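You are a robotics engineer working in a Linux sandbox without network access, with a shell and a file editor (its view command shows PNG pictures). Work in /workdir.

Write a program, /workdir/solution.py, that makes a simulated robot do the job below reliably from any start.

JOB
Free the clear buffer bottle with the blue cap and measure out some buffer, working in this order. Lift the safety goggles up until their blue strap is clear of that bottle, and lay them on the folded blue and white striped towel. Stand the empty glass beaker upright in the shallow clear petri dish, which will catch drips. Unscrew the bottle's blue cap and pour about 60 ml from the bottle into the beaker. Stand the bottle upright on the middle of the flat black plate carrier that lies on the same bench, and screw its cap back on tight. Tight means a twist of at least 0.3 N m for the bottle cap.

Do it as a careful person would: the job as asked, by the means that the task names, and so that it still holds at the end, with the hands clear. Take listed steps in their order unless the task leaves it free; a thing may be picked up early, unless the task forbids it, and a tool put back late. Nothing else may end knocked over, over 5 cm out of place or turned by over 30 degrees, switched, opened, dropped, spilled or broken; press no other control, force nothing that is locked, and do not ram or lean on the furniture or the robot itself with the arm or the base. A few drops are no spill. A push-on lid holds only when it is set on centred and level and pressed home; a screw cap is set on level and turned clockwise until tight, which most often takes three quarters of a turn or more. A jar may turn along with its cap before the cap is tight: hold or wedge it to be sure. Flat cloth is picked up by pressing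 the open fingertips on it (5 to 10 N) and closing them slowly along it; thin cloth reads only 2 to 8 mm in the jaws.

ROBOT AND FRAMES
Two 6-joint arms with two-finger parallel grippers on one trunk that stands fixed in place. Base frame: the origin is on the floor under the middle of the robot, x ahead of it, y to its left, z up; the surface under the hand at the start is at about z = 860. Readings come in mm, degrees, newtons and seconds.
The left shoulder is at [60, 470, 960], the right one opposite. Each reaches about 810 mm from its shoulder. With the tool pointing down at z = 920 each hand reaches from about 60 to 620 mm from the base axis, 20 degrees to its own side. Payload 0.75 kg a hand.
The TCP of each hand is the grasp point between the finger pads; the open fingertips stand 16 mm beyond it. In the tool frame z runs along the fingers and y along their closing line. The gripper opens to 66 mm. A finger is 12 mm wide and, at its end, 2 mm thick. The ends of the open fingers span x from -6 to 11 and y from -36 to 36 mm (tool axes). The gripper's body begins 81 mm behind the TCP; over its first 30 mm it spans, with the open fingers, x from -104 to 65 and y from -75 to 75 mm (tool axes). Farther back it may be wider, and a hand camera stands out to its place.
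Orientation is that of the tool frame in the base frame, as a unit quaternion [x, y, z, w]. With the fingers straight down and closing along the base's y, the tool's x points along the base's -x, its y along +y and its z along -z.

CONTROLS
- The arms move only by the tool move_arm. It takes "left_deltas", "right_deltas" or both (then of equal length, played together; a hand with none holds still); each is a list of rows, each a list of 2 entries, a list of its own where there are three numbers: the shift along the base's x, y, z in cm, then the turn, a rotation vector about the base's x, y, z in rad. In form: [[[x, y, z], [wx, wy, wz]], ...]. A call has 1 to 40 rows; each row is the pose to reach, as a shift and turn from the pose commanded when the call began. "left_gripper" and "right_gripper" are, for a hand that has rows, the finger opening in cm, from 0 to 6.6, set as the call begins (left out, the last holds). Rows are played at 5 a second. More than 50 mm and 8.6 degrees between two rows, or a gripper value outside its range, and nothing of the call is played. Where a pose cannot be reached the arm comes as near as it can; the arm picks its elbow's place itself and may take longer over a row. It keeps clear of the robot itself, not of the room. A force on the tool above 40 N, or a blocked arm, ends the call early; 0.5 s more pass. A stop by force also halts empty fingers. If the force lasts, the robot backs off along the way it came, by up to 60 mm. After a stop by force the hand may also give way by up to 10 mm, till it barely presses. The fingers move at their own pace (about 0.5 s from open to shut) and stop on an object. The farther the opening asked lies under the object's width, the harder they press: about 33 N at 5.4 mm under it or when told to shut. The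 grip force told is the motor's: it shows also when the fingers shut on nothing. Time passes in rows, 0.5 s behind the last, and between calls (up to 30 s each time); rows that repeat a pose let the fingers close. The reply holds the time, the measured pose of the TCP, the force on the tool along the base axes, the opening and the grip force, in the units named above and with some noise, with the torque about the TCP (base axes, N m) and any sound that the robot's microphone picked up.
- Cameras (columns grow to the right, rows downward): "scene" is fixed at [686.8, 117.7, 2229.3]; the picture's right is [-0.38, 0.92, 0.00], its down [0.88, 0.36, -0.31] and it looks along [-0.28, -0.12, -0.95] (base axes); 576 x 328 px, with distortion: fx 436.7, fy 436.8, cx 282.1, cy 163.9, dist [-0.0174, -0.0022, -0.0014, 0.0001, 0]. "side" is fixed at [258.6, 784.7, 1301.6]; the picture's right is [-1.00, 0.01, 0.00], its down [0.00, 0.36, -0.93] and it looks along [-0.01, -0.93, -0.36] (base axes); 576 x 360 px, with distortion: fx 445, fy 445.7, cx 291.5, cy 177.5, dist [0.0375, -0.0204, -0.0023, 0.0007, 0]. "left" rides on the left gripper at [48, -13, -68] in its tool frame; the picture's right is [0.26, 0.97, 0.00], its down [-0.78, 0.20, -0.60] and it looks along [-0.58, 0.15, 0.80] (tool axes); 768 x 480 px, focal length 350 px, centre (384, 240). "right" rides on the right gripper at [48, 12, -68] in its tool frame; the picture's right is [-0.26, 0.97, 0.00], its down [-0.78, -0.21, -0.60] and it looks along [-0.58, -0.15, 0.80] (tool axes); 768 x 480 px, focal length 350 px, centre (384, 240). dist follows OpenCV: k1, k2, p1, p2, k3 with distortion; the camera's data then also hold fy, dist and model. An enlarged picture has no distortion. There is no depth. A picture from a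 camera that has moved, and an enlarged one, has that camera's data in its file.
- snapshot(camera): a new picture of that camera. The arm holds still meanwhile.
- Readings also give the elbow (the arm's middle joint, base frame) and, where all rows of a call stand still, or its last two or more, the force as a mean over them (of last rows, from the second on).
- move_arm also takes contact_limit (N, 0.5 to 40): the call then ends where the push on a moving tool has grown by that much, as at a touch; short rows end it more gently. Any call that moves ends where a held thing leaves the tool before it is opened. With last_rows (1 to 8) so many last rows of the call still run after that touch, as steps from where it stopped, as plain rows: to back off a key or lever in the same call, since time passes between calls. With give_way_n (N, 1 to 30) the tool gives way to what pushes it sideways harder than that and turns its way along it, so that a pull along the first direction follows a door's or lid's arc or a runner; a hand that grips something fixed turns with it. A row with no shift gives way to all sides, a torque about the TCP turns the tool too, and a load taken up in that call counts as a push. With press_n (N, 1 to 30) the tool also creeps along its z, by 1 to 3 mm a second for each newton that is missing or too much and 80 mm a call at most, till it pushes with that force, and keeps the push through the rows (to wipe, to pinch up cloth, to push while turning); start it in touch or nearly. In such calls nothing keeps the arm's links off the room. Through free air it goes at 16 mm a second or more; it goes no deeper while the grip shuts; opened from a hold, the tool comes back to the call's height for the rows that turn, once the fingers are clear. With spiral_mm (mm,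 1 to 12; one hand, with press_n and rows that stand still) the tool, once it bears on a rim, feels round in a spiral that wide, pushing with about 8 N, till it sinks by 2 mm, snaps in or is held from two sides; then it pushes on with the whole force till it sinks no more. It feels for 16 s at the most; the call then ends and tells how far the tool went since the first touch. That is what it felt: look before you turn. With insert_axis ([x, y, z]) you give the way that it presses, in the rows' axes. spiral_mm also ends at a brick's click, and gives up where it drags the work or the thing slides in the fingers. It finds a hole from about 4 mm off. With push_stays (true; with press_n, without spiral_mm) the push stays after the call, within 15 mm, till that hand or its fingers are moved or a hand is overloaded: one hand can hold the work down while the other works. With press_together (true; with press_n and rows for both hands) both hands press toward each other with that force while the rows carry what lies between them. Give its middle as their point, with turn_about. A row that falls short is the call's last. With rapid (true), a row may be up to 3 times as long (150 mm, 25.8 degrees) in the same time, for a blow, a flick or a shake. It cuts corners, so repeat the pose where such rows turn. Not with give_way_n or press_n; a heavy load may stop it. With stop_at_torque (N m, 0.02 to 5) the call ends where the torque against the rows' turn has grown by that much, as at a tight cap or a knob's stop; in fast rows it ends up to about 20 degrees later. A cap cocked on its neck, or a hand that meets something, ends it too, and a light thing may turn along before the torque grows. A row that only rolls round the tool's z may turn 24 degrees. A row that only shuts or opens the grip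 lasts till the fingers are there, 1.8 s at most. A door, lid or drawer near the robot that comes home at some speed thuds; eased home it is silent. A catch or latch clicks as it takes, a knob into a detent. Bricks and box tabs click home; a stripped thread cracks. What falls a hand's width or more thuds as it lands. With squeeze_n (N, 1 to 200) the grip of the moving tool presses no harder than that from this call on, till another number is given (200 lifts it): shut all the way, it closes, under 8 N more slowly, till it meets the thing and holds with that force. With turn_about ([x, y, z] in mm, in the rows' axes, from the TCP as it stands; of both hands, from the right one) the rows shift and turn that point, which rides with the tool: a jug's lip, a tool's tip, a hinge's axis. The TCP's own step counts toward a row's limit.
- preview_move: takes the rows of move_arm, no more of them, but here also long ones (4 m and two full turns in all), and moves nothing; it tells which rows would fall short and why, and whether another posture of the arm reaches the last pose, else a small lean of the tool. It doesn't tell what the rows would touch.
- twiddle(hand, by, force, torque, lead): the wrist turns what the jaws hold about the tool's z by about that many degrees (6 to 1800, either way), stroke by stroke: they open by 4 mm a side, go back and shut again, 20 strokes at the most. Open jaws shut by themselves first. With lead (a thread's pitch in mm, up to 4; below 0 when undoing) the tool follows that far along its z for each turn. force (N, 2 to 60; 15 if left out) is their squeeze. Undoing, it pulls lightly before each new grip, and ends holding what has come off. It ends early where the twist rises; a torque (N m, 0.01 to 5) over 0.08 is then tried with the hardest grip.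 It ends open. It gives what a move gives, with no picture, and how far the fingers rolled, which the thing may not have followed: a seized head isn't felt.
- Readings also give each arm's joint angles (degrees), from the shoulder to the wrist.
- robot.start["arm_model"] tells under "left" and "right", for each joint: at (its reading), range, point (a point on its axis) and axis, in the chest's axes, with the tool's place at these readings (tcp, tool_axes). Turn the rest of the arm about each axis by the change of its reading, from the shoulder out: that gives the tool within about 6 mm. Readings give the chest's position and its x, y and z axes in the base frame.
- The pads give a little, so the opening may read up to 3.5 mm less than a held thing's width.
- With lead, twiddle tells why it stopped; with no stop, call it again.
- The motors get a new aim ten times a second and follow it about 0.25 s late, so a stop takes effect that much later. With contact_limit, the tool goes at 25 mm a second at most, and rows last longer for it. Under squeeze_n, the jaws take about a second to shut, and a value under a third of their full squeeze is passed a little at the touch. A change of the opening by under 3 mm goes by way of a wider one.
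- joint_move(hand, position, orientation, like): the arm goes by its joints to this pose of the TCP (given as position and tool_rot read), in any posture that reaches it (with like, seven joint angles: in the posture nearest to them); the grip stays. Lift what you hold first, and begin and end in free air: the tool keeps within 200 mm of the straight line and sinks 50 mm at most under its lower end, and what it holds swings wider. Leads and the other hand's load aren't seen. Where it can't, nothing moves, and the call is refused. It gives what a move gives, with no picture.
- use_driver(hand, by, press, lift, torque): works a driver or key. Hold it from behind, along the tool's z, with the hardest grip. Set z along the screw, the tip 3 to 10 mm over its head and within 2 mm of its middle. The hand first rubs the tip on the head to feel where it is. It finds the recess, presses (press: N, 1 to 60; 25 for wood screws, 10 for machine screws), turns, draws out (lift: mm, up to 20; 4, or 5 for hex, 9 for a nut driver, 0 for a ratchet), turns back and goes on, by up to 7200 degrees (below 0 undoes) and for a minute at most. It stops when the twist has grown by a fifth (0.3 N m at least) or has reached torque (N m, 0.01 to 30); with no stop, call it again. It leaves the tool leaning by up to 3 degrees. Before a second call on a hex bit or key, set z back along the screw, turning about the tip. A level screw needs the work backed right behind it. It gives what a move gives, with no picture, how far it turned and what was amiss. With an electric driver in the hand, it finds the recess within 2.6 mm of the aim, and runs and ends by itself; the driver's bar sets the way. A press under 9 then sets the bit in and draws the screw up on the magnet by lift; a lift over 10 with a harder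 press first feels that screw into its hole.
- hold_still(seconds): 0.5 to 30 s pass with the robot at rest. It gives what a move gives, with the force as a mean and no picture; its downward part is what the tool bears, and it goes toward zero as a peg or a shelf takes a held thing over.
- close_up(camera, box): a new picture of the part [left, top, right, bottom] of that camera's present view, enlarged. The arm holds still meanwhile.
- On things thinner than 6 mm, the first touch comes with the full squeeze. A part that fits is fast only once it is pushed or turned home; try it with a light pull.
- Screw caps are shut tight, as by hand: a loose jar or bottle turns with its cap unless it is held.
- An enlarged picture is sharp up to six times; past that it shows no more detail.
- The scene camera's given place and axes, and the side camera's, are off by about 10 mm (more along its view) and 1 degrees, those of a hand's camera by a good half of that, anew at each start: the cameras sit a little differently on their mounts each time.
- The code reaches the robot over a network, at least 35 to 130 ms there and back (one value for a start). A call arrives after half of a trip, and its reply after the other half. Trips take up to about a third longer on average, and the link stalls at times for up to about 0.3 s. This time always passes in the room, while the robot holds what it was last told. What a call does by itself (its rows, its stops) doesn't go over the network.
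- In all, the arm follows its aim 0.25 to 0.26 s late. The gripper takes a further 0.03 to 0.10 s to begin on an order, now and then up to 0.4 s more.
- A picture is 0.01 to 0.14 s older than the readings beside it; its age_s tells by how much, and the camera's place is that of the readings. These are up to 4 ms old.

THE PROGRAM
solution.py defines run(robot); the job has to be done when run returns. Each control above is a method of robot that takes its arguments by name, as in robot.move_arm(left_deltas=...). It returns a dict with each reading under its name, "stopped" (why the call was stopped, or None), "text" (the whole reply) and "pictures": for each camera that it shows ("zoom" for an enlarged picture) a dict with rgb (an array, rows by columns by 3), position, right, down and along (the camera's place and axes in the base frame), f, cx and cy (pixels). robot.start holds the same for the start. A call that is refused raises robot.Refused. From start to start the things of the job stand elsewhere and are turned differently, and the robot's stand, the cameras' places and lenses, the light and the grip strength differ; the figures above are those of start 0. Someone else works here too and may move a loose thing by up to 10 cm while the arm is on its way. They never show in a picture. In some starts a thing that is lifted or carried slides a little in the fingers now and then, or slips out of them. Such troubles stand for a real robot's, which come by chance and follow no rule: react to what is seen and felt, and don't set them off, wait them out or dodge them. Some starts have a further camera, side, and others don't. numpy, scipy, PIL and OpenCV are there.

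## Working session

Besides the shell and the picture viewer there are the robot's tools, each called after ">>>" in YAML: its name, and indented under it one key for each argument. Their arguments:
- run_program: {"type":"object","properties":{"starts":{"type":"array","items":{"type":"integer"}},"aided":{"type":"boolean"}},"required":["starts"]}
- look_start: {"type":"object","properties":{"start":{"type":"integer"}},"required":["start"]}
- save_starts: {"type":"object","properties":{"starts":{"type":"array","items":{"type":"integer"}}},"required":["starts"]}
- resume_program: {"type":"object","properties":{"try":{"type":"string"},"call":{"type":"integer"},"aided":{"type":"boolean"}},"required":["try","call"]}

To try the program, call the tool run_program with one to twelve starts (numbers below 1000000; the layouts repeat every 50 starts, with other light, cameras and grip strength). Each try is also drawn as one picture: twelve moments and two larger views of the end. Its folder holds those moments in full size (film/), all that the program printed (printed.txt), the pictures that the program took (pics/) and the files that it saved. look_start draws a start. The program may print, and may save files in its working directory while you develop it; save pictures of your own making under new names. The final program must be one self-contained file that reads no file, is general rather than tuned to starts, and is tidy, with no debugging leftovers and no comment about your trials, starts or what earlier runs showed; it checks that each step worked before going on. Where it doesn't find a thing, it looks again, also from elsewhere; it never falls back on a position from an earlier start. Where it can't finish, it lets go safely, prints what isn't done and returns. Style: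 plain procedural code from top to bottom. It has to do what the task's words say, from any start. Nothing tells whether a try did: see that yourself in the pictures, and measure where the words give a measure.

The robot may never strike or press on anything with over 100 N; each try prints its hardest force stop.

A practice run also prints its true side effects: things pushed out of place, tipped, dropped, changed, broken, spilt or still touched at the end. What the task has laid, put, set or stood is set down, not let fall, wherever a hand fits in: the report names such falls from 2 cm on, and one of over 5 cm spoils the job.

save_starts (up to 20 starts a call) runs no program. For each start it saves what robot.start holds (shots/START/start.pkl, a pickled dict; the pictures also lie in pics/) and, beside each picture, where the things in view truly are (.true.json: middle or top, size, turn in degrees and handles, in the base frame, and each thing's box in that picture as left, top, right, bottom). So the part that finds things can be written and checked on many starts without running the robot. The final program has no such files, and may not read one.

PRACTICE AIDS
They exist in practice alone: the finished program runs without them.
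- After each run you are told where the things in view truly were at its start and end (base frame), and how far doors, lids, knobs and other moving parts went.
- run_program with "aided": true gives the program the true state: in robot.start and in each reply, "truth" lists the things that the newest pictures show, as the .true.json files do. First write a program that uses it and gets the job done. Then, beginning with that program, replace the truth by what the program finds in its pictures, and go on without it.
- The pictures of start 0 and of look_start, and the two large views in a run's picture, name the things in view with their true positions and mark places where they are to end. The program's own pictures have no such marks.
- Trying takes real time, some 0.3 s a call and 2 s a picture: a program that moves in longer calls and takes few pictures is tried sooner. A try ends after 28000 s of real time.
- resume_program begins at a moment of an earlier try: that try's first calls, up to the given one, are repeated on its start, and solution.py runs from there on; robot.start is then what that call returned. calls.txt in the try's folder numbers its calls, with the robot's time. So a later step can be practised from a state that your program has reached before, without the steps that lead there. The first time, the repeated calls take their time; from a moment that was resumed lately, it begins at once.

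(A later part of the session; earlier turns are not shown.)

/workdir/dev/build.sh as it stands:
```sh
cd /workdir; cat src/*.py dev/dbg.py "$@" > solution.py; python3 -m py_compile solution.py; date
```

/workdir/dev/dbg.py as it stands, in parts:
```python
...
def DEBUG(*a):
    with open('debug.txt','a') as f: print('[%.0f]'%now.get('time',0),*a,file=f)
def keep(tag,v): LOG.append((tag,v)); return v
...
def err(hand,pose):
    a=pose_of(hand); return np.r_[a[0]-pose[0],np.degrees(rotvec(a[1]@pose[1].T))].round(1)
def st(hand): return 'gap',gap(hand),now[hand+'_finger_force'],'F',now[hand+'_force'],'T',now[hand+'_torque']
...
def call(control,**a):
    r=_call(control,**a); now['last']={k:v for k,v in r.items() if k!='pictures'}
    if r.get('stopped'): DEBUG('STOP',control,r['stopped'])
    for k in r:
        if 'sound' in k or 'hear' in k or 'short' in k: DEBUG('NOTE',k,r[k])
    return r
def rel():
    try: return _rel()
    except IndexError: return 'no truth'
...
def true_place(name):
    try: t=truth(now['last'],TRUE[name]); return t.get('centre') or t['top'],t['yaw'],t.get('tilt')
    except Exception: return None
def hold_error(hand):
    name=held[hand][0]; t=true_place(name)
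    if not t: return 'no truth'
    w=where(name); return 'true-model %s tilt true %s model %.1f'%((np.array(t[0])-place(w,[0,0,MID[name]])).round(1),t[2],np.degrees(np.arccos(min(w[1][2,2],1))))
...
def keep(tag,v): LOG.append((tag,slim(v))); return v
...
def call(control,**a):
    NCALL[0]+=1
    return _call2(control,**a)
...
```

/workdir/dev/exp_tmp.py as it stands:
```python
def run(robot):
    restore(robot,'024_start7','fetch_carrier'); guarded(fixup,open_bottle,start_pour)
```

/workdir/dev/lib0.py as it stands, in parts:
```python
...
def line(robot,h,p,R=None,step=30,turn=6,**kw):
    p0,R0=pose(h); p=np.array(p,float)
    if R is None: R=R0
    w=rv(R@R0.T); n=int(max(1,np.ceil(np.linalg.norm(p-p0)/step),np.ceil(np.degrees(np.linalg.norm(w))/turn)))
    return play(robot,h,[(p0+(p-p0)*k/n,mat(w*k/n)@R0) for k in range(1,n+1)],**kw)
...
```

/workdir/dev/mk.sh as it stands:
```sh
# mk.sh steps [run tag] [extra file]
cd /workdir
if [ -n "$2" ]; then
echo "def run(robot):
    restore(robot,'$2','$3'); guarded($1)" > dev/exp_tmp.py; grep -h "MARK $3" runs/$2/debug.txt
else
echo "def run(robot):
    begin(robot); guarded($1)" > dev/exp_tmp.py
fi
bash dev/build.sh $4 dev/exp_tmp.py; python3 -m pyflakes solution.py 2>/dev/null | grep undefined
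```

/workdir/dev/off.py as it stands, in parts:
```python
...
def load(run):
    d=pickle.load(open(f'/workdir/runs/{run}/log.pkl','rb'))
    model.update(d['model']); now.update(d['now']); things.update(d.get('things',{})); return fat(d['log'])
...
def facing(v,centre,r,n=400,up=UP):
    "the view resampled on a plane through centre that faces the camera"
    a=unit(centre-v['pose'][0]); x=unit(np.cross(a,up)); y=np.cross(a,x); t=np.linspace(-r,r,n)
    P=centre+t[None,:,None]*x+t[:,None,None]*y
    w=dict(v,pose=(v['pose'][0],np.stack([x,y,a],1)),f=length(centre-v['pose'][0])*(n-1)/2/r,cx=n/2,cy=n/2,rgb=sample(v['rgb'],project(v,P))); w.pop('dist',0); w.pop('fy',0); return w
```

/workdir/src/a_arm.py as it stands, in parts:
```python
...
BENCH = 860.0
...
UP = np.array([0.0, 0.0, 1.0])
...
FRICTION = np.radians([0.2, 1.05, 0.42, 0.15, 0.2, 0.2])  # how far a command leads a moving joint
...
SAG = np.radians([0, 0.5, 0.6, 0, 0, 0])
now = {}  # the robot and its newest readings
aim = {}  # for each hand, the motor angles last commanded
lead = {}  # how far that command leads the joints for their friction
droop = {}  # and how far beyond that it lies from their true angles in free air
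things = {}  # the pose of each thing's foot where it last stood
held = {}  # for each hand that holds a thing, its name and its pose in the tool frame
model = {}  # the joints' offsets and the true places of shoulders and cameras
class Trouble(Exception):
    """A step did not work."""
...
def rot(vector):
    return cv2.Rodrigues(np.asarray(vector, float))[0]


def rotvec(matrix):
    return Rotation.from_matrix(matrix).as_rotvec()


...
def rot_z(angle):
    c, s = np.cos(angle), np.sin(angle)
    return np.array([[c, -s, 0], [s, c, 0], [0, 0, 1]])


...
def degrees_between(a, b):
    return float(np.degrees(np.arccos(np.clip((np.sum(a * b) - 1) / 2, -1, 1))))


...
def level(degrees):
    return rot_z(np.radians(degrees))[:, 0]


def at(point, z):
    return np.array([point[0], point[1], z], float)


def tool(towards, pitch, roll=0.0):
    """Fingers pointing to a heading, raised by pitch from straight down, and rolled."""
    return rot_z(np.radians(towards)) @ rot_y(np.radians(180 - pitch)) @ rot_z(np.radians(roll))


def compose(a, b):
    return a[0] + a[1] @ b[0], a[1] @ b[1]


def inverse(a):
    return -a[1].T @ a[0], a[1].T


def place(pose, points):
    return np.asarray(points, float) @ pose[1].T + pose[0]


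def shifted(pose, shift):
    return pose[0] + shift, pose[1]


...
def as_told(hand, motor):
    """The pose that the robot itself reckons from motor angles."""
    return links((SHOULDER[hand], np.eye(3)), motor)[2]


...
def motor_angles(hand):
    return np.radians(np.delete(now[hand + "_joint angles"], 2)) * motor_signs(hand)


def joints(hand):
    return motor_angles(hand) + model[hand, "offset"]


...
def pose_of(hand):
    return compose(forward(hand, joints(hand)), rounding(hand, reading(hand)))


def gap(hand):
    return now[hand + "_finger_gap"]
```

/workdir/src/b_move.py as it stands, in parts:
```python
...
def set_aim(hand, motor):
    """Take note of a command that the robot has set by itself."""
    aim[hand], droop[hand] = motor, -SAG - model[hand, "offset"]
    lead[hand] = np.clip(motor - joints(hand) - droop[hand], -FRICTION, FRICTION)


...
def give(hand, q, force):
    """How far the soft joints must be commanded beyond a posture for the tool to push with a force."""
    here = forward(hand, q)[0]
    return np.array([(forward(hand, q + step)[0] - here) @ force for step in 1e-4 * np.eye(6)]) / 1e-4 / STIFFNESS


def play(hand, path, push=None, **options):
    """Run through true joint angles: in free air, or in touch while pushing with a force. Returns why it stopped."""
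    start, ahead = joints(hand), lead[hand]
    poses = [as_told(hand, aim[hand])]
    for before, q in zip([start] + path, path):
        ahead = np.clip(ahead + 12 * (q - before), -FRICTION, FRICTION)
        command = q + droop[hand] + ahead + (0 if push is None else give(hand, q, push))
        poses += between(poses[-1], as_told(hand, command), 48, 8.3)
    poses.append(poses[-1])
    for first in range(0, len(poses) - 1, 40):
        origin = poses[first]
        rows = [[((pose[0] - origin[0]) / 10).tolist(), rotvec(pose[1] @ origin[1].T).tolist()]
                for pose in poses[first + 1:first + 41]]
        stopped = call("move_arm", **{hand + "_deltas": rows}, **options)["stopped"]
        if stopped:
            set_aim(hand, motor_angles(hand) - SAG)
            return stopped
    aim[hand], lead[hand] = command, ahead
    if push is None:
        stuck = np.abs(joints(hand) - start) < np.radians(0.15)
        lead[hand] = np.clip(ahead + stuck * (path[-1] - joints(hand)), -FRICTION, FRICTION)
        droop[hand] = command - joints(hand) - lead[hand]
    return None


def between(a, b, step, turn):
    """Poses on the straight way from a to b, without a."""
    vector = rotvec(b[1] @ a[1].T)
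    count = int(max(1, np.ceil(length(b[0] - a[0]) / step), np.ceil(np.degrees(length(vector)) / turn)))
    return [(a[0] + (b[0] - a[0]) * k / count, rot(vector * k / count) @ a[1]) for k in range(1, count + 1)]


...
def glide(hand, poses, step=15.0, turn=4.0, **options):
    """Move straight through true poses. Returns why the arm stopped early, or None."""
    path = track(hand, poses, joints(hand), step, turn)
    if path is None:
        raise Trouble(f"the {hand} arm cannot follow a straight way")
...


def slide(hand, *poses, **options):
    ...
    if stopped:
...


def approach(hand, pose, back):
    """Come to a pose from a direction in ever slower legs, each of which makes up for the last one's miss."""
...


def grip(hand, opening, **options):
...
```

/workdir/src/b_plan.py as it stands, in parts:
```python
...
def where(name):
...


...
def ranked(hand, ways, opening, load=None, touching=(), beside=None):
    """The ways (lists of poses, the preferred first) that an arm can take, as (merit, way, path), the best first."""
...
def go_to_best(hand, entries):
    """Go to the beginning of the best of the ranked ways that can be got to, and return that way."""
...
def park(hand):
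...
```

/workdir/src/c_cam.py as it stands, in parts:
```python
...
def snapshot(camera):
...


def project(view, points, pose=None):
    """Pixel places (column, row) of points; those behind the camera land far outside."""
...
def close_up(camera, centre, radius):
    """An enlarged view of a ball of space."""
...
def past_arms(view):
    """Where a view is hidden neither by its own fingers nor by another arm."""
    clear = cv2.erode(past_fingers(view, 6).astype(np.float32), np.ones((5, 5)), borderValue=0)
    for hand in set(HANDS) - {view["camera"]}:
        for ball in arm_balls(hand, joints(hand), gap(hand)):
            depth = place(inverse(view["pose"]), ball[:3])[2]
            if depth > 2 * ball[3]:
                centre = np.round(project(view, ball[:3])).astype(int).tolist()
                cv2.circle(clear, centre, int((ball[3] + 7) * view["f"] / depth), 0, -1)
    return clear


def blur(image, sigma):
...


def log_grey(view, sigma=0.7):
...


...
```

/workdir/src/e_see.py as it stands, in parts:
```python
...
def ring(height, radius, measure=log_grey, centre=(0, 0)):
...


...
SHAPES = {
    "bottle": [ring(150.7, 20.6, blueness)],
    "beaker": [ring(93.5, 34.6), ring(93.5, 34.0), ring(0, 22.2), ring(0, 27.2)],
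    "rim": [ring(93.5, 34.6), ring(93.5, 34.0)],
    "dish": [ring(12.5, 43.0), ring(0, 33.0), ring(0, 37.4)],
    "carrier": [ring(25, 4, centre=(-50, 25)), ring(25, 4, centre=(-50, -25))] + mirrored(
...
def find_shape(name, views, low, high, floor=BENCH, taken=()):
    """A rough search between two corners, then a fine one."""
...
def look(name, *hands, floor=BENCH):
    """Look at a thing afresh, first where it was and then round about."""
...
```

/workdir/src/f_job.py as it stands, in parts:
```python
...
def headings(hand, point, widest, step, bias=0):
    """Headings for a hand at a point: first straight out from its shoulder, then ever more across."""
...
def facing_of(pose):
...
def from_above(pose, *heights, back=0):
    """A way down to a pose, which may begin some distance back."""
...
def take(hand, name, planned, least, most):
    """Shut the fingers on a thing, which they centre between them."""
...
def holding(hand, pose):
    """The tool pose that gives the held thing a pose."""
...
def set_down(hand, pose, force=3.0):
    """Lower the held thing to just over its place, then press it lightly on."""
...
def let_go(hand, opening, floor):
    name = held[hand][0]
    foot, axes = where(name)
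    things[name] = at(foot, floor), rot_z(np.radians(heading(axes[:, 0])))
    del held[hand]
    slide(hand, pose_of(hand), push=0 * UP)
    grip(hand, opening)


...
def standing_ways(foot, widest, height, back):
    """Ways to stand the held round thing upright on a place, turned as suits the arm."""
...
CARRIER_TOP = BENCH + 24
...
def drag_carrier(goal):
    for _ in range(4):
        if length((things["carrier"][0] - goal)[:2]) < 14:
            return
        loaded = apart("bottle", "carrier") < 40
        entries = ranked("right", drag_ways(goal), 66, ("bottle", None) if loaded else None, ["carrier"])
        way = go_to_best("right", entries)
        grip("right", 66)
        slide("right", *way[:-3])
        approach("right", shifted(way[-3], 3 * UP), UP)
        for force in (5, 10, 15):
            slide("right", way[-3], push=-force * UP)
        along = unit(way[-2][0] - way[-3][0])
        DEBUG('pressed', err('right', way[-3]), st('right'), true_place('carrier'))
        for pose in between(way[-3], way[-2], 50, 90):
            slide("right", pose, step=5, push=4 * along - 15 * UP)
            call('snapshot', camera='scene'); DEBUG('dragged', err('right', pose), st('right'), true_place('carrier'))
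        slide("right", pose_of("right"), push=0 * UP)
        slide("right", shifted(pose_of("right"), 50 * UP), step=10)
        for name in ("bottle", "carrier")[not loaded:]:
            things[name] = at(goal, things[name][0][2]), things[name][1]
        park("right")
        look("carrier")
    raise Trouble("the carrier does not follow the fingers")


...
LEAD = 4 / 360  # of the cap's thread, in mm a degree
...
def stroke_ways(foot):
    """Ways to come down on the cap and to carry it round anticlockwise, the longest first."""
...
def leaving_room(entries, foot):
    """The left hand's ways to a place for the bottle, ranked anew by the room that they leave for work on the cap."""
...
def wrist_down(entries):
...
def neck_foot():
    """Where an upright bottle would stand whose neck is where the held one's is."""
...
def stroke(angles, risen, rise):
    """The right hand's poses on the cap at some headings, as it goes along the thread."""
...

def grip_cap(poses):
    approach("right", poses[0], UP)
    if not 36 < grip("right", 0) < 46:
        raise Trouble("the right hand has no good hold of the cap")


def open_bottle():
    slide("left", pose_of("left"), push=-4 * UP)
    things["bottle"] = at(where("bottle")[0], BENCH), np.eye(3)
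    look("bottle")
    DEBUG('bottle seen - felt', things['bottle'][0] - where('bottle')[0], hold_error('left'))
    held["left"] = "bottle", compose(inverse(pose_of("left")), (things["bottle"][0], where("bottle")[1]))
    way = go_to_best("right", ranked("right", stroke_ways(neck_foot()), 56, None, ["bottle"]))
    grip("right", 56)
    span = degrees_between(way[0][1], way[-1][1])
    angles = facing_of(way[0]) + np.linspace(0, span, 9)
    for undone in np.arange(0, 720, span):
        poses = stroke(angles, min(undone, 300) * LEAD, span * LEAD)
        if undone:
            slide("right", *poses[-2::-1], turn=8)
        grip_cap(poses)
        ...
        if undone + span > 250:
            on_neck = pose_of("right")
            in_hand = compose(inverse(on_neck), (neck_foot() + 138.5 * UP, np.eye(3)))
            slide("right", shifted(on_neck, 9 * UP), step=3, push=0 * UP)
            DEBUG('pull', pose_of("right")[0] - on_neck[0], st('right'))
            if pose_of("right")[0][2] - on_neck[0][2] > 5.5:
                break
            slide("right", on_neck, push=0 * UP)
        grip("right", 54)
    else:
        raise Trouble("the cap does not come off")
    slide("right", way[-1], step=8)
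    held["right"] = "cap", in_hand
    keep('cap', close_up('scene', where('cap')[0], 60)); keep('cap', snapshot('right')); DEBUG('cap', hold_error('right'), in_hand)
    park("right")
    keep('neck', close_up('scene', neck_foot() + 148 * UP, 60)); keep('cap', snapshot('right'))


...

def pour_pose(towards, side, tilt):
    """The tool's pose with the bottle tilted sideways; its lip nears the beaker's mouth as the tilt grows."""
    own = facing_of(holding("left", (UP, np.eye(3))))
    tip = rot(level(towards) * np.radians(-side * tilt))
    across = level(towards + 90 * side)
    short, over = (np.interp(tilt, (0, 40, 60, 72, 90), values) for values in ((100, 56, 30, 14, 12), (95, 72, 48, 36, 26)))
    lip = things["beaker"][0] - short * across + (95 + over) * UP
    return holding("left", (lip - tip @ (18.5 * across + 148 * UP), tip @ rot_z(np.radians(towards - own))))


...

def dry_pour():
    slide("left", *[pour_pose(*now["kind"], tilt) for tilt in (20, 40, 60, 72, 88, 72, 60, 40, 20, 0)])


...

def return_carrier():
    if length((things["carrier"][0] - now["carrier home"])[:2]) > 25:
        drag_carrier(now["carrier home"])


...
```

View /tmp/m.png

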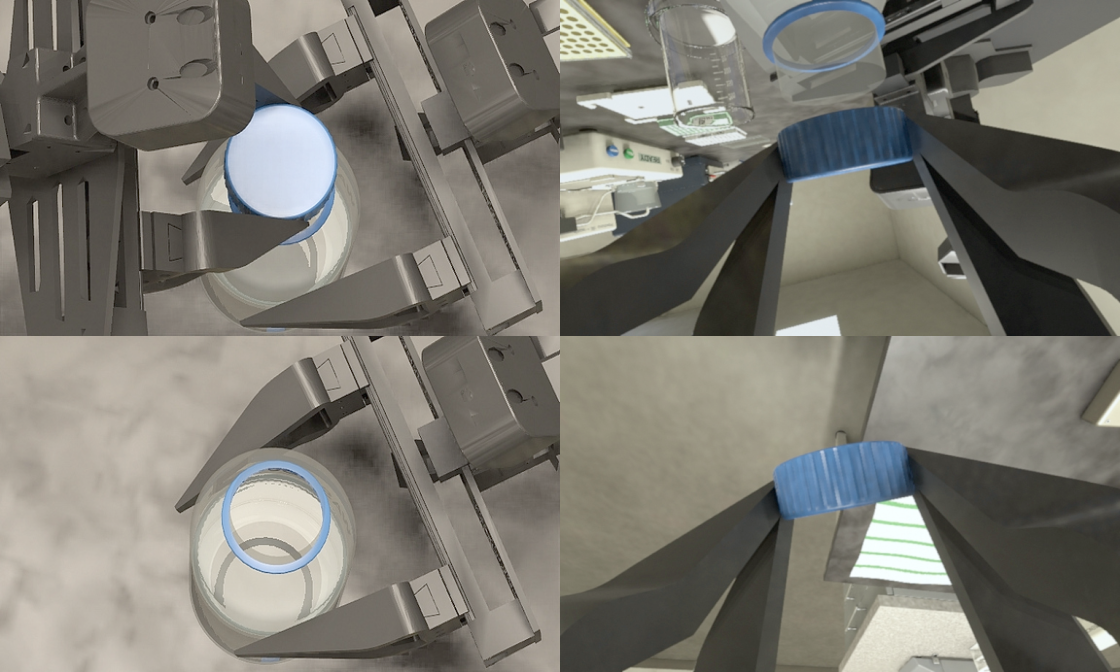

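```bash
cd /workdir && python3 - <<'E'
p='src/f_job.py'; s=open(p).read()
a=s.index('        grip_cap(poses)\n        slide("right", *poses[1:], turn=4.5'); b=s.index('        grip("right", 54)\n    else:')
s=s[:a]+'''        grip_cap(poses)
        in_hand = compose(inverse(pose_of("right")), (neck_foot() + (135 + min(undone, 300) * LEAD) * UP, np.eye(3)))
        slide("right", *poses[1:], turn=4.5, push=1.5 * UP)
        call('snapshot', camera='scene'); DEBUG('stroke', undone + span, err('right', poses[-1]), st('right'), rel())
        if undone + span > 250:
            slide("right", shifted(poses[-1], 10 * UP), step=3, push=0 * UP)
            DEBUG('pull', compose(pose_of("right"), in_hand)[0] - neck_foot(), st('right'))
            if (compose(pose_of("right"), in_hand)[0] - neck_foot())[2] > 143:
                break
            slide("right", poses[-1], push=0 * UP)
'''+s[b:]
s=s.replace('''def dry_pour():''','''def watching_ways():
    """Poses from which the right hand's camera looks past the cap at the beaker's lower part, from low down."""
    foot = things["beaker"][0]
    for height, distance, towards in itertools.product((50, 75), (220, 270, 320), headings("right", foot, 48, 8)):
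        axes = tool(towards, 78 - np.degrees(np.arctan2(height - 20, distance)))
        yield [(foot - distance * level(towards) + height * UP - axes @ model["right", "camera"][0], axes)]


def watch_pour():
    slide("left", *[pour_pose(*now["kind"], tilt) for tilt in (20, 40, 60)])
    go_to_best("right", ranked("right", watching_ways(), gap("right"), held["right"]))
    DEBUG('watch', where('cap')[0] - things['beaker'][0], facing_of(pose_of('right')))


def test_pour():
    keep('whole', snapshot('right'))
    for tilt in (68, 72, 74, 76, 78, 80, 82, 84, 85, 86, 60):
        slide("left", pour_pose(*now["kind"], tilt), step=5, turn=1.5)
        for k in range(2):
            r = call("hold_still", seconds=1.0)
            keep('pour', close_up("right", things["beaker"][0] + 40 * UP, 60))
        DEBUG('tilt', tilt, err('left', pour_pose(*now["kind"], tilt)), hold_error('left'), r['text'][-200:] if 'sound' in r['text'] or 'hear' in r['text'] else '')
    park("right")
    slide("left", *[pour_pose(*now["kind"], tilt) for tilt in (40, 20, 0)])


def dry_pour():''')
open(p,'w').write(s)
E
bash dev/mk.sh watch_pour,test_pour,stand_bottle 025_start7 start_pour
```

```text
[329] MARK start_pour call 212
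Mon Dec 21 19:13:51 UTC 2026
```

>>> resume_program:
  try: "025_start7"
  call: 212
  aided: true

```text
start 7: the program ran to its end; ended at 442 s after 72 calls; force stops 0; side effects: bench carrier was pushed out of place; buffer is still touched; buffer/cap is still touched; picture: runs/026_start7/film.png
truly, at the start (base frame, mm): safety goggles middle [365.0, 50.0, 897.0], turned -90.0 degrees; blotting towel top [273.0, -268.0, 876.0], turned 20.0 degrees; lab beaker middle [303.0, 319.0, 907.0], turned -168.0 degrees; petri dish top [457.0, 217.0, 864.0], turned -170.0 degrees; buffer bottle middle [375.0, 50.0, 934.0], turned -90.0 degrees; bench carrier top [512.0, -244.0, 884.0], turned 153.0 degrees; bottle cap middle [375.0, 50.0, 1003.0], turned -90.0 degrees; blotting towel middle [273.0, -268.0, 868.0], turned 20.0 degrees; petri dish middle [457.0, 217.0, 867.0], turned -170.0 degrees; plate carrier middle [510.0, -248.0, 875.0], turned 153.0 degrees; plate lid middle [570.0, 170.0, 872.0], turned -6.0 degrees; microplate middle [570.0, 170.0, 867.0], turned -6.0 degrees; plate nest middle [570.0, 360.0, 872.0], turned -90.0 degrees
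truly, at the end (base frame, mm): safety goggles middle [273.0, -257.0, 913.0], turned -75.0 degrees; blotting towel top [272.0, -267.0, 876.0], turned 20.0 degrees; lab beaker middle [461.0, 218.0, 911.0], turned -167.0 degrees; petri dish top [457.0, 217.0, 864.0], turned -170.0 degrees; buffer bottle middle [482.0, -114.0, 958.0], turned -104.0 degrees; bench carrier top [484.0, -115.0, 884.0], turned 156.0 degrees; bottle cap middle [144.0, -650.0, 1148.0], turned 21.0 degrees; plate carrier middle [482.0, -119.0, 875.0], turned 156.0 degrees; bench plate reader read key middle [671.0, -284.0, 945.0], slid to -0.0 (shut 0.0, open 3.0); bench plate reader open key middle [671.0, -278.0, 1042.0], slid to -0.0 (shut 0.0, open 3.0); blotting towel middle [272.0, -267.0, 868.0], turned 20.0 degrees; bench plate reader tray middle [775.0, -127.0, 924.0], slid to 0.0 (shut 0.0, open 190.0); plate lid middle [570.0, 170.0, 872.0], turned -6.0 degrees; microplate middle [570.0, 170.0, 867.0], turned -6.0 degrees; petri dish middle [457.0, 217.0, 867.0], turned -170.0 degrees; microplate middle [840.0, 145.0, 1015.0], turned -90.0 degrees
truly, parts that move: bench plate reader tray slides from 0 (shut) to 190 (open) mm: 0 at the start, 0 to 0 on the way, 0 at the end; bench plate reader read key slides from 0 (shut) to 3 (open) mm: -0 at the start, -0 to -0 on the way, -0 at the end; bench plate reader open key slides from 0 (shut) to 3 (open) mm: -0 at the start, -0 to -0 on the way, -0 at the end; incubator door turns from 0 (shut) to 115 (open) degrees: 0 at the start, 0 to 0 on the way, 0 at the end; barcode scan key slides from 0 (shut) to 3 (open) mm: -0 at the start, -0 to -0 on the way, -0 at the end
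```

```bash
cd /workdir && cut -c1-220 runs/026_start7/debug.txt; python3 -m dev.v9 026_start7 whole,pour "[0,2,6,8,10,12,14,16,18,19,20,22]"
```

```text
[351] watch [-86.22 -98.23  49.19] 44.057962420480834
[351] cpu 0.4
[351] MARK watch_pour call 217
[356] tilt 68 [-1.5  1.  -2.6  0.3  0.1  0.3] true-model [-1.5  0.7  0.1] tilt true 68 model 68.2 
[361] tilt 72 [-1.   0.2 -0.9 -0.2 -0.  -0.1] true-model [-1.5  0.4  1.2] tilt true 71 model 71.8 
[366] tilt 74 [-0.6 -0.7  2.5 -0.2 -0.4 -0.3] true-model [-1.9  1.4  0.3] tilt true 73 model 74.1 
[370] tilt 76 [-1.1  0.1  1.3 -0.2 -0.1 -0.1] true-model [-1.3  0.7  0.9] tilt true 75 model 75.9 
[375] tilt 78 [ 0.9 -0.4  2.4  0.1 -0.4 -0.1] true-model [-1.1  0.5  0.3] tilt true 78 model 78.3 
[379] tilt 80 [-1.4 -0.2 -2.1 -0.2  0.5  0.2] true-model [-1.6  0.6  1.1] tilt true 79 model 79.6 
[384] tilt 82 [ 0.3  0.4  4.6  0.1 -0.8  0.1] true-model [-1.   1.3  0.1] tilt true 82 model 82.6 
[388] tilt 84 [-1.8 -0.4  1.5 -0.4 -0.2 -0.2] true-model [-1.7  0.6  0.6] tilt true 83 model 83.7 
[393] tilt 85 [-0.2 -0.7 -1.1 -0.2  0.3 -0.2] true-model [-1.2  1.2  0.3] tilt true 84 model 84.7 
[397] tilt 86 [-0.6  1.8  0.   0.3  0.   0.3] true-model [-1.5  1.   0.4] tilt true 86 model 86.3 
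[405] tilt 60 [ 0.1  0.3  0.3 -0.   0.1  0. ] true-model [-1.6  0.2  0.6] tilt true 59 model 59.9 
[427] cpu 1.2
[427] MARK test_pour call 278
[441] over [-0.7 -0.4  2.8 -0.3 -0.  -0.2] true-model [-2.6 -0.4  0.2] tilt true 1 model 0.3
[442] down [-0.4  0.4 -0.5 -0.2 -0.  -0.1] true-model [-2.8 -0.2  0.5] tilt true 1 model 0.2
[442] cpu 2.3
[442] MARK stand_bottle call 284
```

View /tmp/m.png

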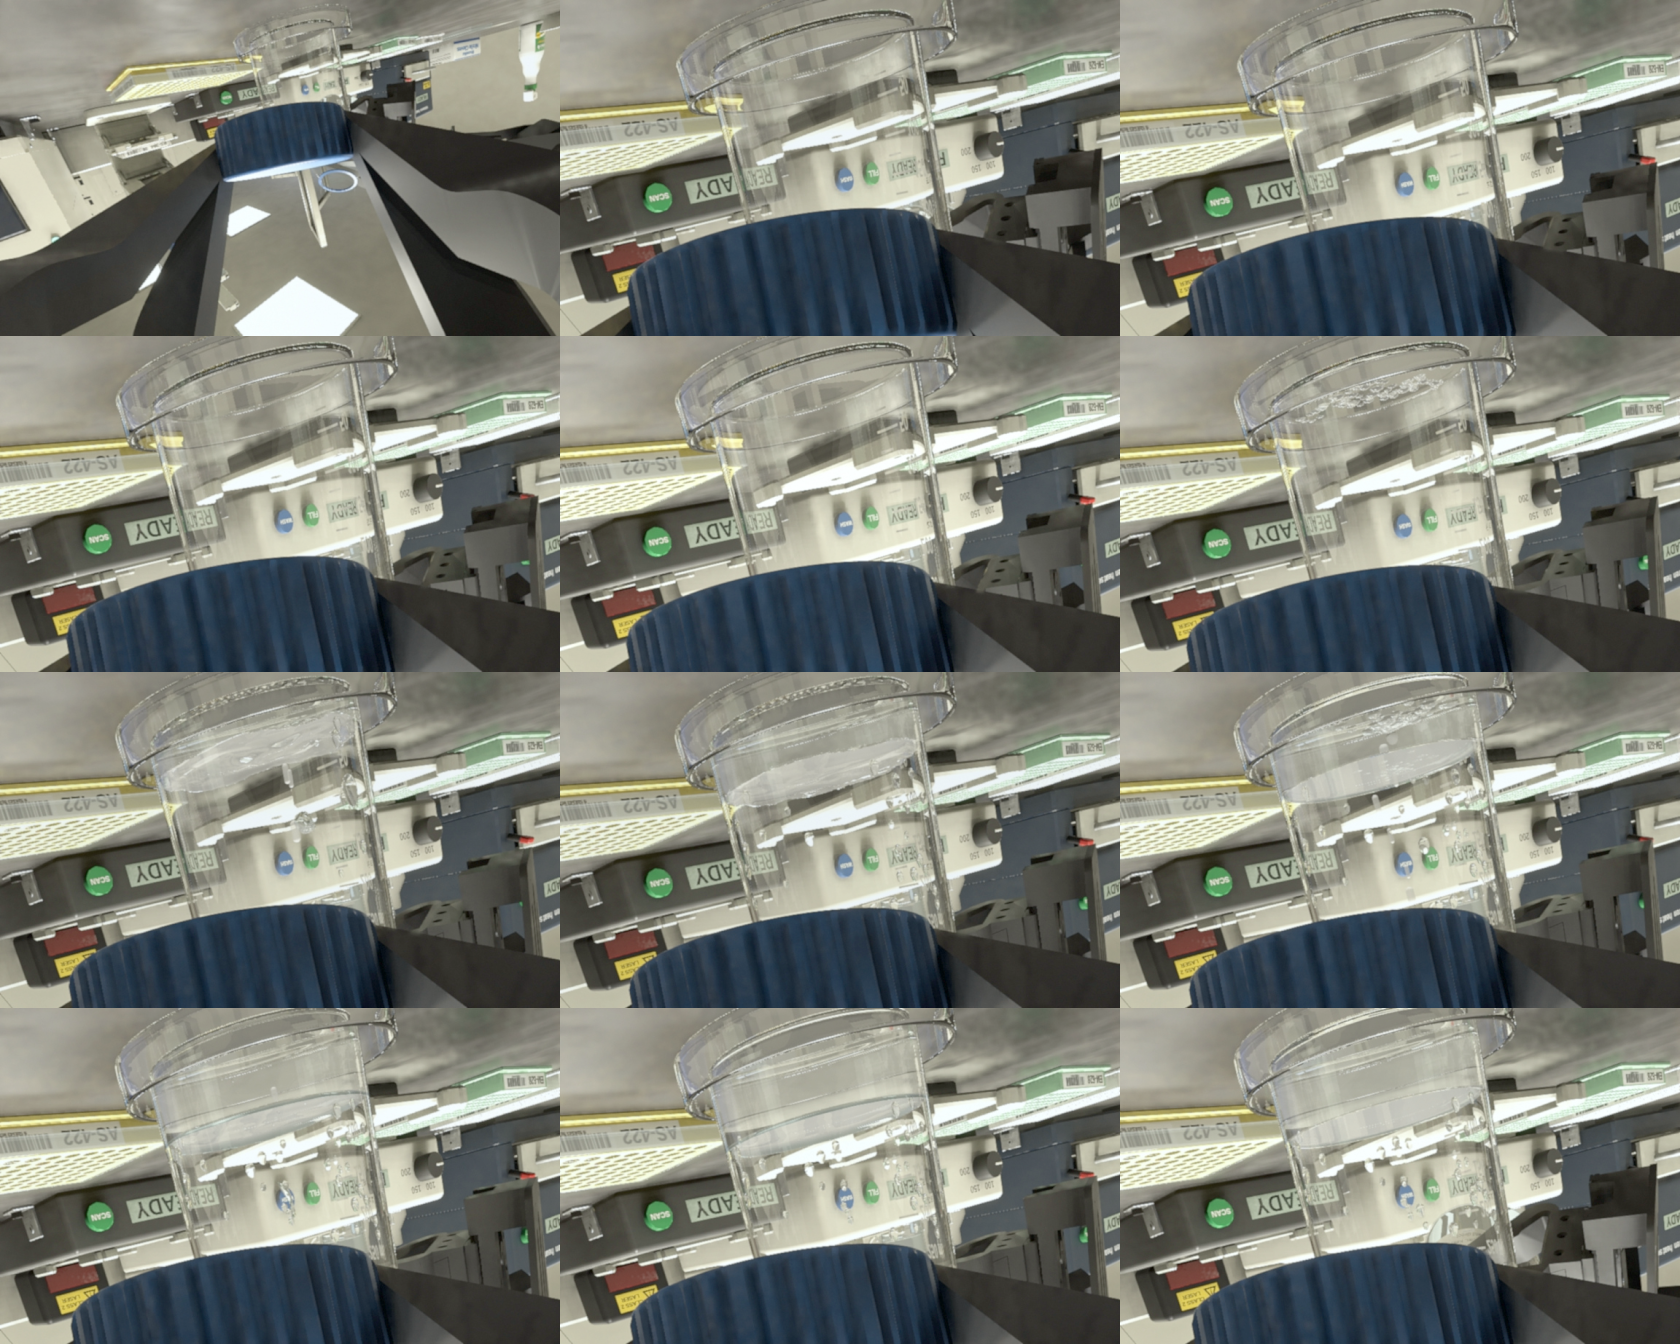

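```bash
cd /workdir && cat > dev/v10.py <<'E'
from dev.off import *
L=[v for t,v in load(sys.argv[1]) if t=='pour']; foot=things['beaker'][0]
idx=eval(sys.argv[2]); F=[facing(L[i],foot+22*UP,46,276) for i in [0]+idx]
top=[];bot=[]
for f in F[1:]:
    im=bgr(f,1)
    d=np.log(blur(f['rgb'],1.5)+8)-np.log(blur(F[0]['rgb'],1.5)+8); d=np.clip(128+400*d[...,::-1],0,255).astype(np.uint8).copy()
    for z in range(0,45,10):
        p=project(f,foot+z*UP+38*f['pose'][1][:,0]).astype(int); cv2.line(im,tuple(p),(p[0]+12,p[1]),(0,0,255),1); cv2.line(d,tuple(p),(p[0]+12,p[1]),(0,0,255),1)
    top.append(im[30:240]); bot.append(d[30:240])
cv2.imwrite('/tmp/m.png',np.vstack([np.hstack(top),np.hstack(bot)]))
E
python3 -m dev.v10 026_start7 "[11,13,15,17,19,21]"
```

```text
(no output)
```

View /tmp/m.png

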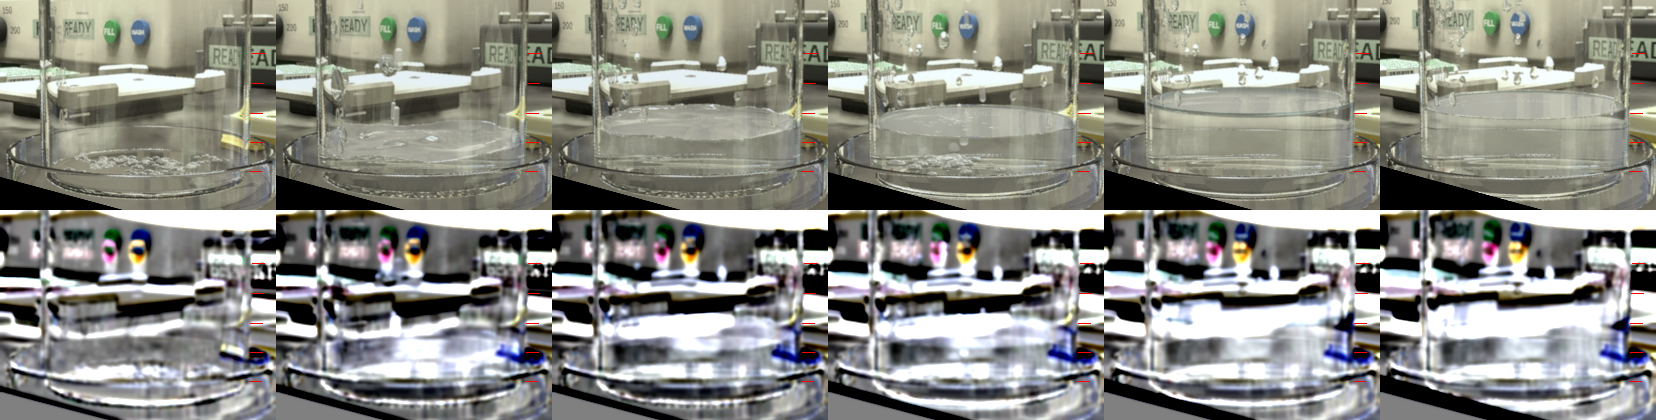

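```bash
cd /workdir && cat > dev/v11.py <<'E'
from dev.off import *
L=[v for t,v in load(sys.argv[1]) if t=='pour']; foot=things['beaker'][0]
g0=log_grey(facing(L[0],foot+22*UP,46,276),1)
for i,v in enumerate(L):
    g=log_grey(facing(v,foot+22*UP,46,276),1)
    print(i,v['pose'][0],np.degrees(rotvec(v['pose'][1]@L[0]['pose'][1].T)),v['rgb'].shape,round(v['f']),v['cx'],v['cy'],np.round(cv2.phaseCorrelate(g0[50:130].copy(),g[50:130].copy())[0],1), np.median(g[60:100]).round(3))
E
python3 -m dev.v11 026_start7
```

```text
0 [301.88  64.   910.07] [0. 0. 0.] (480, 768, 3) 829 308.1 522.1 [ 0. -0.] 5.007
1 [301.91  63.8  910.3 ] [ 0.   -0.01 -0.02] (480, 768, 3) 827 306.0 522.6 [ 0.  -0.2] 4.993
2 [302.16  63.49 910.74] [ 0.04 -0.02 -0.06] (480, 768, 3) 827 303.6 527.3 [ 0.5 -0.7] 5.026
3 [302.15  63.4  911.14] [ 0.06 -0.04 -0.08] (480, 768, 3) 827 303.6 529.7 [ 0.3 -1.2] 5.054
4 [302.38  63.2  911.87] [ 0.11 -0.07 -0.12] (480, 768, 3) 827 302.5 534.2 [ 0.3 -1.5] 4.963
5 [302.36  63.2  912.16] [ 0.14 -0.08 -0.13] (480, 768, 3) 823 305.2 534.1 [ 0.1 -1.6] 5.006
6 [302.33  63.13 912.96] [ 0.19 -0.12 -0.14] (480, 768, 3) 824 303.9 538.0 [-0.7 -0.6] 4.941
7 [302.47  63.01 913.38] [ 0.22 -0.14 -0.15] (480, 768, 3) 823 304.0 538.8 [ 0.  -0.4] 4.988
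8 [302.84  62.96 914.01] [ 0.29 -0.16 -0.16] (480, 768, 3) 823 304.0 543.5 [0.9 0.5] 5.028
9 [302.88  62.83 914.42] [ 0.32 -0.18 -0.18] (480, 768, 3) 823 304.0 545.9 [0.9 0.4] 5.023
10 [302.54  62.8  914.83] [ 0.35 -0.2  -0.17] (480, 768, 3) 822 305.3 550.0 [0.9 0.3] 4.944
11 [302.59  62.78 915.14] [ 0.38 -0.22 -0.18] (480, 768, 3) 819 303.2 550.2 [0.6 0.1] 4.994
12 [302.83  62.93 915.95] [ 0.45 -0.24 -0.17] (480, 768, 3) 819 304.4 552.6 [  0.6 -10. ] 4.938
13 [302.88  62.9  916.26] [ 0.48 -0.26 -0.18] (480, 768, 3) 816 305.8 554.0 [  0.4 -10.8] 4.925
14 [302.94  63.03 916.86] [ 0.51 -0.28 -0.19] (480, 768, 3) 819 306.7 557.3 [3.3 4.6] 5.027
15 [302.98  63.   917.17] [ 0.54 -0.3  -0.2 ] (480, 768, 3) 815 305.9 559.2 [9.7 3. ] 4.932
16 [302.96  63.02 917.57] [ 0.61 -0.3  -0.21] (480, 768, 3) 814 307.2 558.5 [12.   0.4] 4.947
17 [302.94  63.03 917.86] [ 0.63 -0.31 -0.21] (480, 768, 3) 815 305.9 559.2 [13.9 -1.9] 4.992
18 [303.08  63.02 918.28] [ 0.64 -0.32 -0.22] (480, 768, 3) 815 308.3 559.2 [  0.2 -14.2] 4.985
19 [303.06  63.02 918.48] [ 0.67 -0.33 -0.23] (480, 768, 3) 814 307.2 558.5 [13.9 -1.6] 4.992
20 [303.08  63.22 919.17] [ 0.75 -0.37 -0.2 ] (480, 768, 3) 811 308.6 556.5 [13.5 -0.8] 4.952
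21 [303.06  63.23 919.37] [ 0.77 -0.37 -0.2 ] (480, 768, 3) 811 308.6 556.5 [13.3 -0.5] 5.01
```

```bash
cd /workdir && cp -r src old/src_c5a && python3 - <<'E'
p='src/b_move.py'; s=open(p).read()
a=s.index('def play('); b=s.index('def between(')
s=s[:a]+'''def command(hand, motors, **options):
    """Play motor angles as rows. Returns why the arm stopped early, or None."""
    poses = [as_told(hand, aim[hand])]
    for motor in motors:
        poses += between(poses[-1], as_told(hand, motor), 48, 8.3)
    poses.append(poses[-1])
    for first in range(0, len(poses) - 1, 40):
        origin = poses[first]
        rows = [[((pose[0] - origin[0]) / 10).tolist(), rotvec(pose[1] @ origin[1].T).tolist()]
                for pose in poses[first + 1:first + 41]]
        stopped = call("move_arm", **{hand + "_deltas": rows}, **options)["stopped"]
        if stopped:
            set_aim(hand, motor_angles(hand) - SAG)
            return stopped
    aim[hand] = motors[-1]
    return None


def play(hand, path, push=None, **options):
    """Run through true joint angles: in free air, or in touch while pushing with a force. Returns why it stopped."""
    start, motors = joints(hand), []
    for before, q in zip([start] + path, path):
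        lead[hand] = np.clip(lead[hand] + 12 * (q - before), -FRICTION, FRICTION)
        motors.append(q + droop[hand] + lead[hand] + (0 if push is None else give(hand, q, push)))
    stopped = command(hand, motors, **options)
    if push is None and not stopped:
        stuck = np.abs(joints(hand) - start) < np.radians(0.15)
        lead[hand] = np.clip(lead[hand] + stuck * (path[-1] - joints(hand)), -FRICTION, FRICTION)
        droop[hand] = aim[hand] - joints(hand) - lead[hand]
    return stopped


def rest(hand, push=0 * UP):
    """Command the place where the arm is, so that it neither springs nor creeps away."""
    lead[hand] = 0 * FRICTION
    play(hand, [joints(hand)], push)


'''+s[b:]
open(p,'w').write(s)

p='src/c_cam.py'; s=open(p).read()
s=s.replace('''    """Where a view is hidden neither by its own fingers nor by another arm."""''','''    """Where a view is hidden neither by its own fingers nor by another arm."""''')
open(p,'w').write(s)

p='src/e_see.py'; s=open(p).read()
s=s.replace('''    "beaker": [ring(93.5''','''    "cap": [ring(15.7, 20.6, blueness)],
    "neck": [ring(147.5, 19.6, blueness), ring(147.5, 16.6, blueness)],
    "beaker": [ring(93.5''')
open(p,'w').write(s)

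p='src/f_job.py'; s=open(p).read()
a=s.index('def pour_pose'); b=s.index('def return_carrier')
s=s[:a]+'''DRY_TILT = 60  # up to which the bottle keeps its buffer


def pour_pose(towards, side, tilt):
    """The tool's pose with the bottle tilted sideways; its lip nears the beaker's mouth as the tilt grows."""
    own = facing_of(holding("left", (UP, np.eye(3))))
    tip = rot(level(towards) * np.radians(-side * tilt))
    across = level(towards + 90 * side)
    short, over = (np.interp(tilt, (0, 40, 60, 95), values) for values in ((100, 50, 14, 14), (95, 76, 56, 30)))
    lip = things["beaker"][0] - short * across + (95 + over) * UP
    return holding("left", (lip - tip @ (18.5 * across + 148 * UP), tip @ rot_z(np.radians(towards - own))))


def pour_kinds():
    return list(itertools.product(headings("left", things["beaker"][0], 90, 10), (-1, 1)))


def pour_ways():
    return [[pour_pose(*kind, tilt) for tilt in (0, 20, 40, DRY_TILT, 95)] for kind in pour_kinds()]


def watching_ways():
    """Poses from which the right hand's camera looks past the cap at the beaker's lower part, from low down."""
    foot = things["beaker"][0]
    for height, distance, towards in itertools.product((55, 80), (220, 270, 320), headings("right", foot, 48, 8)):
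        axes = tool(towards, 73.5 - np.degrees(np.arctan2(height - 20, distance)))
        yield [(foot - distance * level(towards) + height * UP - axes @ model["right", "camera"][0], axes)]


def start_pour():
    slide("left", shifted(pose_of("left"), 40 * UP), step=8)
    ways = pour_ways()
    way = go_to_best("left", wrist_down(ranked("left", ways, gap("left"), held["left"])))
    now["kind"] = pour_kinds()[[w is way for w in ways].index(True)]
    DEBUG('pour', now['kind'], hold_error('left'))
    slide("left", *way[1:3])
    go_to_best("right", ranked("right", watching_ways(), gap("right"), held["right"]))
    rest("right")
    DEBUG('watch', where('cap')[0] - things['beaker'][0], facing_of(pose_of('right')))


def tip_bottle(degrees):
    """Tilt the bottle further by the wrist's last joint alone."""
    turn = np.radians([0, 0, 0, 0, 0, -now["kind"][1] * degrees])
    if command("left", [aim["left"] + turn * part for part in np.linspace(0, 1, int(abs(degrees) / 3) + 2)[1:]]):
        raise Trouble("the left arm was stopped as it poured")


def test_pour():
    pose = pour_pose(*now["kind"], DRY_TILT)
    slide("left", pose, step=6, turn=3)
    rest("left")
    keep('whole', snapshot('right'))
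    for step in (0, 6, 6, 3, 2, 2, 1, 1, 1, 1, 1, 1, 1, -26):
        tip_bottle(step)
        call("hold_still", seconds=1.0)
        v = keep('pour', close_up("right", things["beaker"][0] + 22 * UP, 45))
        DEBUG('tilt', (pose_of('left')[0] - pose[0]).round(1), v['pose'][0], hold_error('left'))
    park("right")
    slide("left", *[pour_pose(*now["kind"], tilt) for tilt in (40, 20, 0)])


def sight(shape, foot):
    """Where the scene camera sees the foot of a blue ring that should stand at a place."""
    view = close_up("scene", foot + SHAPES[shape][0][0][0] * UP, 50)
    score, middle, _ = find_shape(shape, [view], foot[:2] - 15, foot[:2] + 15, foot[2])
    keep('sight', (shape, view, foot)); DEBUG('sight', shape, round(score, 2), middle - foot, middle, true_place('cap' if shape == 'cap' else 'bottle'))
    if score < 0.5:
        raise Trouble(f"the {shape} is not to be seen")
    return middle


def stand_bottle():
    foot = at(things["carrier"][0], CARRIER_TOP)
    entries = wrist_down(ranked("left", standing_ways(foot, 36, 25, 60), gap("left"), held["left"], ["carrier"]))
    way = go_to_best("left", leaving_room(entries, foot))
    slide("left", way[1])
    set_down("left", way[2])
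    let_go("left", 66, CARRIER_TOP)
    call("hold_still", seconds=1.5)
    take("left", "bottle", pose_of("left"), 54, 63)
    steady_bottle("neck", CARRIER_TOP)


def steady_bottle(shape, floor):
    """Press the held bottle lightly on what it stands on, and see exactly where it is."""
    rest("left", -4 * UP)
    things["bottle"] = sight(shape, at(neck_foot(), floor)), np.eye(3)
    held["left"] = "bottle", compose(inverse(pose_of("left")), things["bottle"])


def set_cap_on():
    way = go_to_best("right", ranked("right", (way[::-1] for way in stroke_ways(neck_foot())), gap("right"), None, ["bottle"]))
    now["angles"] = facing_of(way[0]) - np.linspace(0, degrees_between(way[0][1], way[-1][1]), 9)
    turn = way[0][1] @ held["right"][1][1]
    approach("right", holding("right", (neck_foot() + 156 * UP, turn)), UP)
    foot, axes = where("cap")
    held["right"] = "cap", compose(inverse(pose_of("right")), (sight("cap", foot), axes))
    now["turn"] = turn


def lower_cap(offset=0 * UP):
    turn = now["turn"]
    approach("right", holding("right", (neck_foot() + 151 * UP + offset, turn)), UP)
    DEBUG('over neck', where('cap')[0] - neck_foot(), rel())
    slide("right", holding("right", (neck_foot() + 138 * UP + offset, turn)), step=1.5, push=-4 * UP)
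    DEBUG('on neck', where('cap')[0] - neck_foot(), rel(), st('right'))


def screw_cap():
    angles, done = now["angles"], 0
    span = angles[0] - angles[-1]
    del held["right"]
    for k in range(20):
        poses = stroke(angles, max(300 - done, 0) * LEAD, -span * LEAD)
        if k:
            grip("right", 54)
            slide("right", *[pose for pose, angle in zip(poses, angles) if angle > facing + 2][::-1], poses[0], turn=8)
            grip_cap(poses)
        stopped = glide("right", poses[1:], turn=3, push=-3 * UP, stop_at_torque=0.4)
        facing = angles[0] - degrees_between(pose_of("right")[1], poses[0][1])
        done += angles[0] - facing
        call('snapshot', camera='scene'); DEBUG('screw', round(done), err('right', poses[-1]), st('right')[3:], st('left')[6], rel())
        if stopped and angles[0] - facing < 20:
            break
    grip("right", 56)
    slide("right", shifted(pose_of("right"), 35 * UP), step=8)
    park("right")


def leave_bottle():
    let_go("left", 66, CARRIER_TOP)
    slide("left", *from_above(pose_of("left"), 65, back=70)[1::-1], step=10)
    park("left")
    look("bottle", floor=CARRIER_TOP)


'''+s[b:]
a=s.index('    slide("left", pose_of("left"), push=-4 * UP)'); b=s.index('    way = go_to_best("right", ranked("right", stroke_ways(neck_foot()), 56')
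s=s[:a]+'    steady_bottle("bottle", BENCH)\n'+s[b:]
s=s.replace('''    slide(hand, pose_of(hand), push=0 * UP)
    grip(hand, opening)''','''    rest(hand)
    grip(hand, opening)''').replace('''        slide("right", pose_of("right"), push=0 * UP)
''','''        rest("right")
''')
s=s.replace('''    keep('cap', close_up('scene', where('cap')[0], 60)); keep('cap', snapshot('right')); DEBUG('cap', hold_error('right'), in_hand)
    park("right")
    keep('neck', close_up('scene', neck_foot() + 148 * UP, 60)); keep('cap', snapshot('right'))
''','''    DEBUG('cap', hold_error('right'))
    park("right")
''')
open(p,'w').write(s)
E
bash dev/mk.sh start_pour,test_pour,stand_bottle,set_cap_on,lower_cap,screw_cap,leave_bottle,return_carrier 025_start7 open_bottle
```

```text
[318] MARK open_bottle call 208
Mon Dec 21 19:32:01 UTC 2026
```

>>> resume_program:
  try: "025_start7"
  call: 208
  aided: true

```text
start 7: the program ran to its end; ended at 341 s after 5 calls; force stops 0; side effects: buffer tipped; bench carrier was pushed out of place; buffer is still touched; buffer/cap is still touched; buffer/cap does not stay where it was left; picture: runs/027_start7/film.png
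truly, at the start (base frame, mm): safety goggles middle [365.0, 50.0, 897.0], turned -90.0 degrees; blotting towel top [273.0, -268.0, 876.0], turned 20.0 degrees; lab beaker middle [303.0, 319.0, 907.0], turned -168.0 degrees; petri dish top [457.0, 217.0, 864.0], turned -170.0 degrees; buffer bottle middle [375.0, 50.0, 934.0], turned -90.0 degrees; bench carrier top [512.0, -244.0, 884.0], turned 153.0 degrees; bottle cap middle [375.0, 50.0, 1003.0], turned -90.0 degrees; blotting towel middle [273.0, -268.0, 868.0], turned 20.0 degrees; petri dish middle [457.0, 217.0, 867.0], turned -170.0 degrees; plate carrier middle [510.0, -248.0, 875.0], turned 153.0 degrees; plate lid middle [570.0, 170.0, 872.0], turned -6.0 degrees; microplate middle [570.0, 170.0, 867.0], turned -6.0 degrees; plate nest middle [570.0, 360.0, 872.0], turned -90.0 degrees
truly, at the end (base frame, mm): safety goggles middle [273.0, -257.0, 913.0], turned -75.0 degrees; blotting towel top [272.0, -267.0, 876.0], turned 20.0 degrees; lab beaker middle [461.0, 218.0, 911.0], turned -167.0 degrees; petri dish top [457.0, 217.0, 864.0], turned -170.0 degrees; buffer bottle middle [395.0, 126.0, 994.0], turned -65.0 degrees; bench carrier top [484.0, -115.0, 884.0], turned 156.0 degrees; bottle cap middle [377.0, -7.0, 916.0], turned 145.0 degrees; plate carrier middle [482.0, -119.0, 875.0], turned 156.0 degrees; petri dish middle [457.0, 217.0, 867.0], turned -170.0 degrees; plate lid middle [570.0, 170.0, 872.0], turned -6.0 degrees; microplate middle [570.0, 170.0, 867.0], turned -6.0 degrees; blotting towel middle [272.0, -267.0, 868.0], turned 20.0 degrees; plate nest middle [570.0, 360.0, 872.0], turned -90.0 degrees; barcode scan key middle [746.0, 298.0, 885.0], slid to -0.0 (shut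 0.0, open 3.0); bench plate reader read key middle [671.0, -284.0, 945.0], slid to -0.0 (shut 0.0, open 3.0); bench plate reader open key middle [671.0, -278.0, 1042.0], slid to -0.0 (shut 0.0, open 3.0)
truly, parts that move: bench plate reader tray slides from 0 (shut) to 190 (open) mm: 0 at the start, 0 to 0 on the way, 0 at the end; bench plate reader read key slides from 0 (shut) to 3 (open) mm: -0 at the start, -0 to -0 on the way, -0 at the end; bench plate reader open key slides from 0 (shut) to 3 (open) mm: -0 at the start, -0 to -0 on the way, -0 at the end; incubator door turns from 0 (shut) to 115 (open) degrees: 0 at the start, 0 to 0 on the way, 0 at the end; barcode scan key slides from 0 (shut) to 3 (open) mm: -0 at the start, -0 to -0 on the way, -0 at the end
```

```bash
cd /workdir && cut -c1-230 runs/027_start7/debug.txt | grep -v cpu
```

```text
[322] pour (-32.23119564732913, 1) true-model [-3.1  0.7 -0. ] tilt true 1 model 0.4
[341] Traceback (most recent call last):
  File "solution.py", line 1533, in guarded
                            ~^^
  File "solution.py", line 1328, in start_pour
    rest("right")
    ~~~~^^^^^^^^^
  File "solution.py", line 251, in rest
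    play(hand, [joints(hand)], push)
    ~~~~^^^^^^^^^^^^^^^^^^^^^^^^^^^^
TypeError: play() takes 2 positional arguments but 3 were given
```

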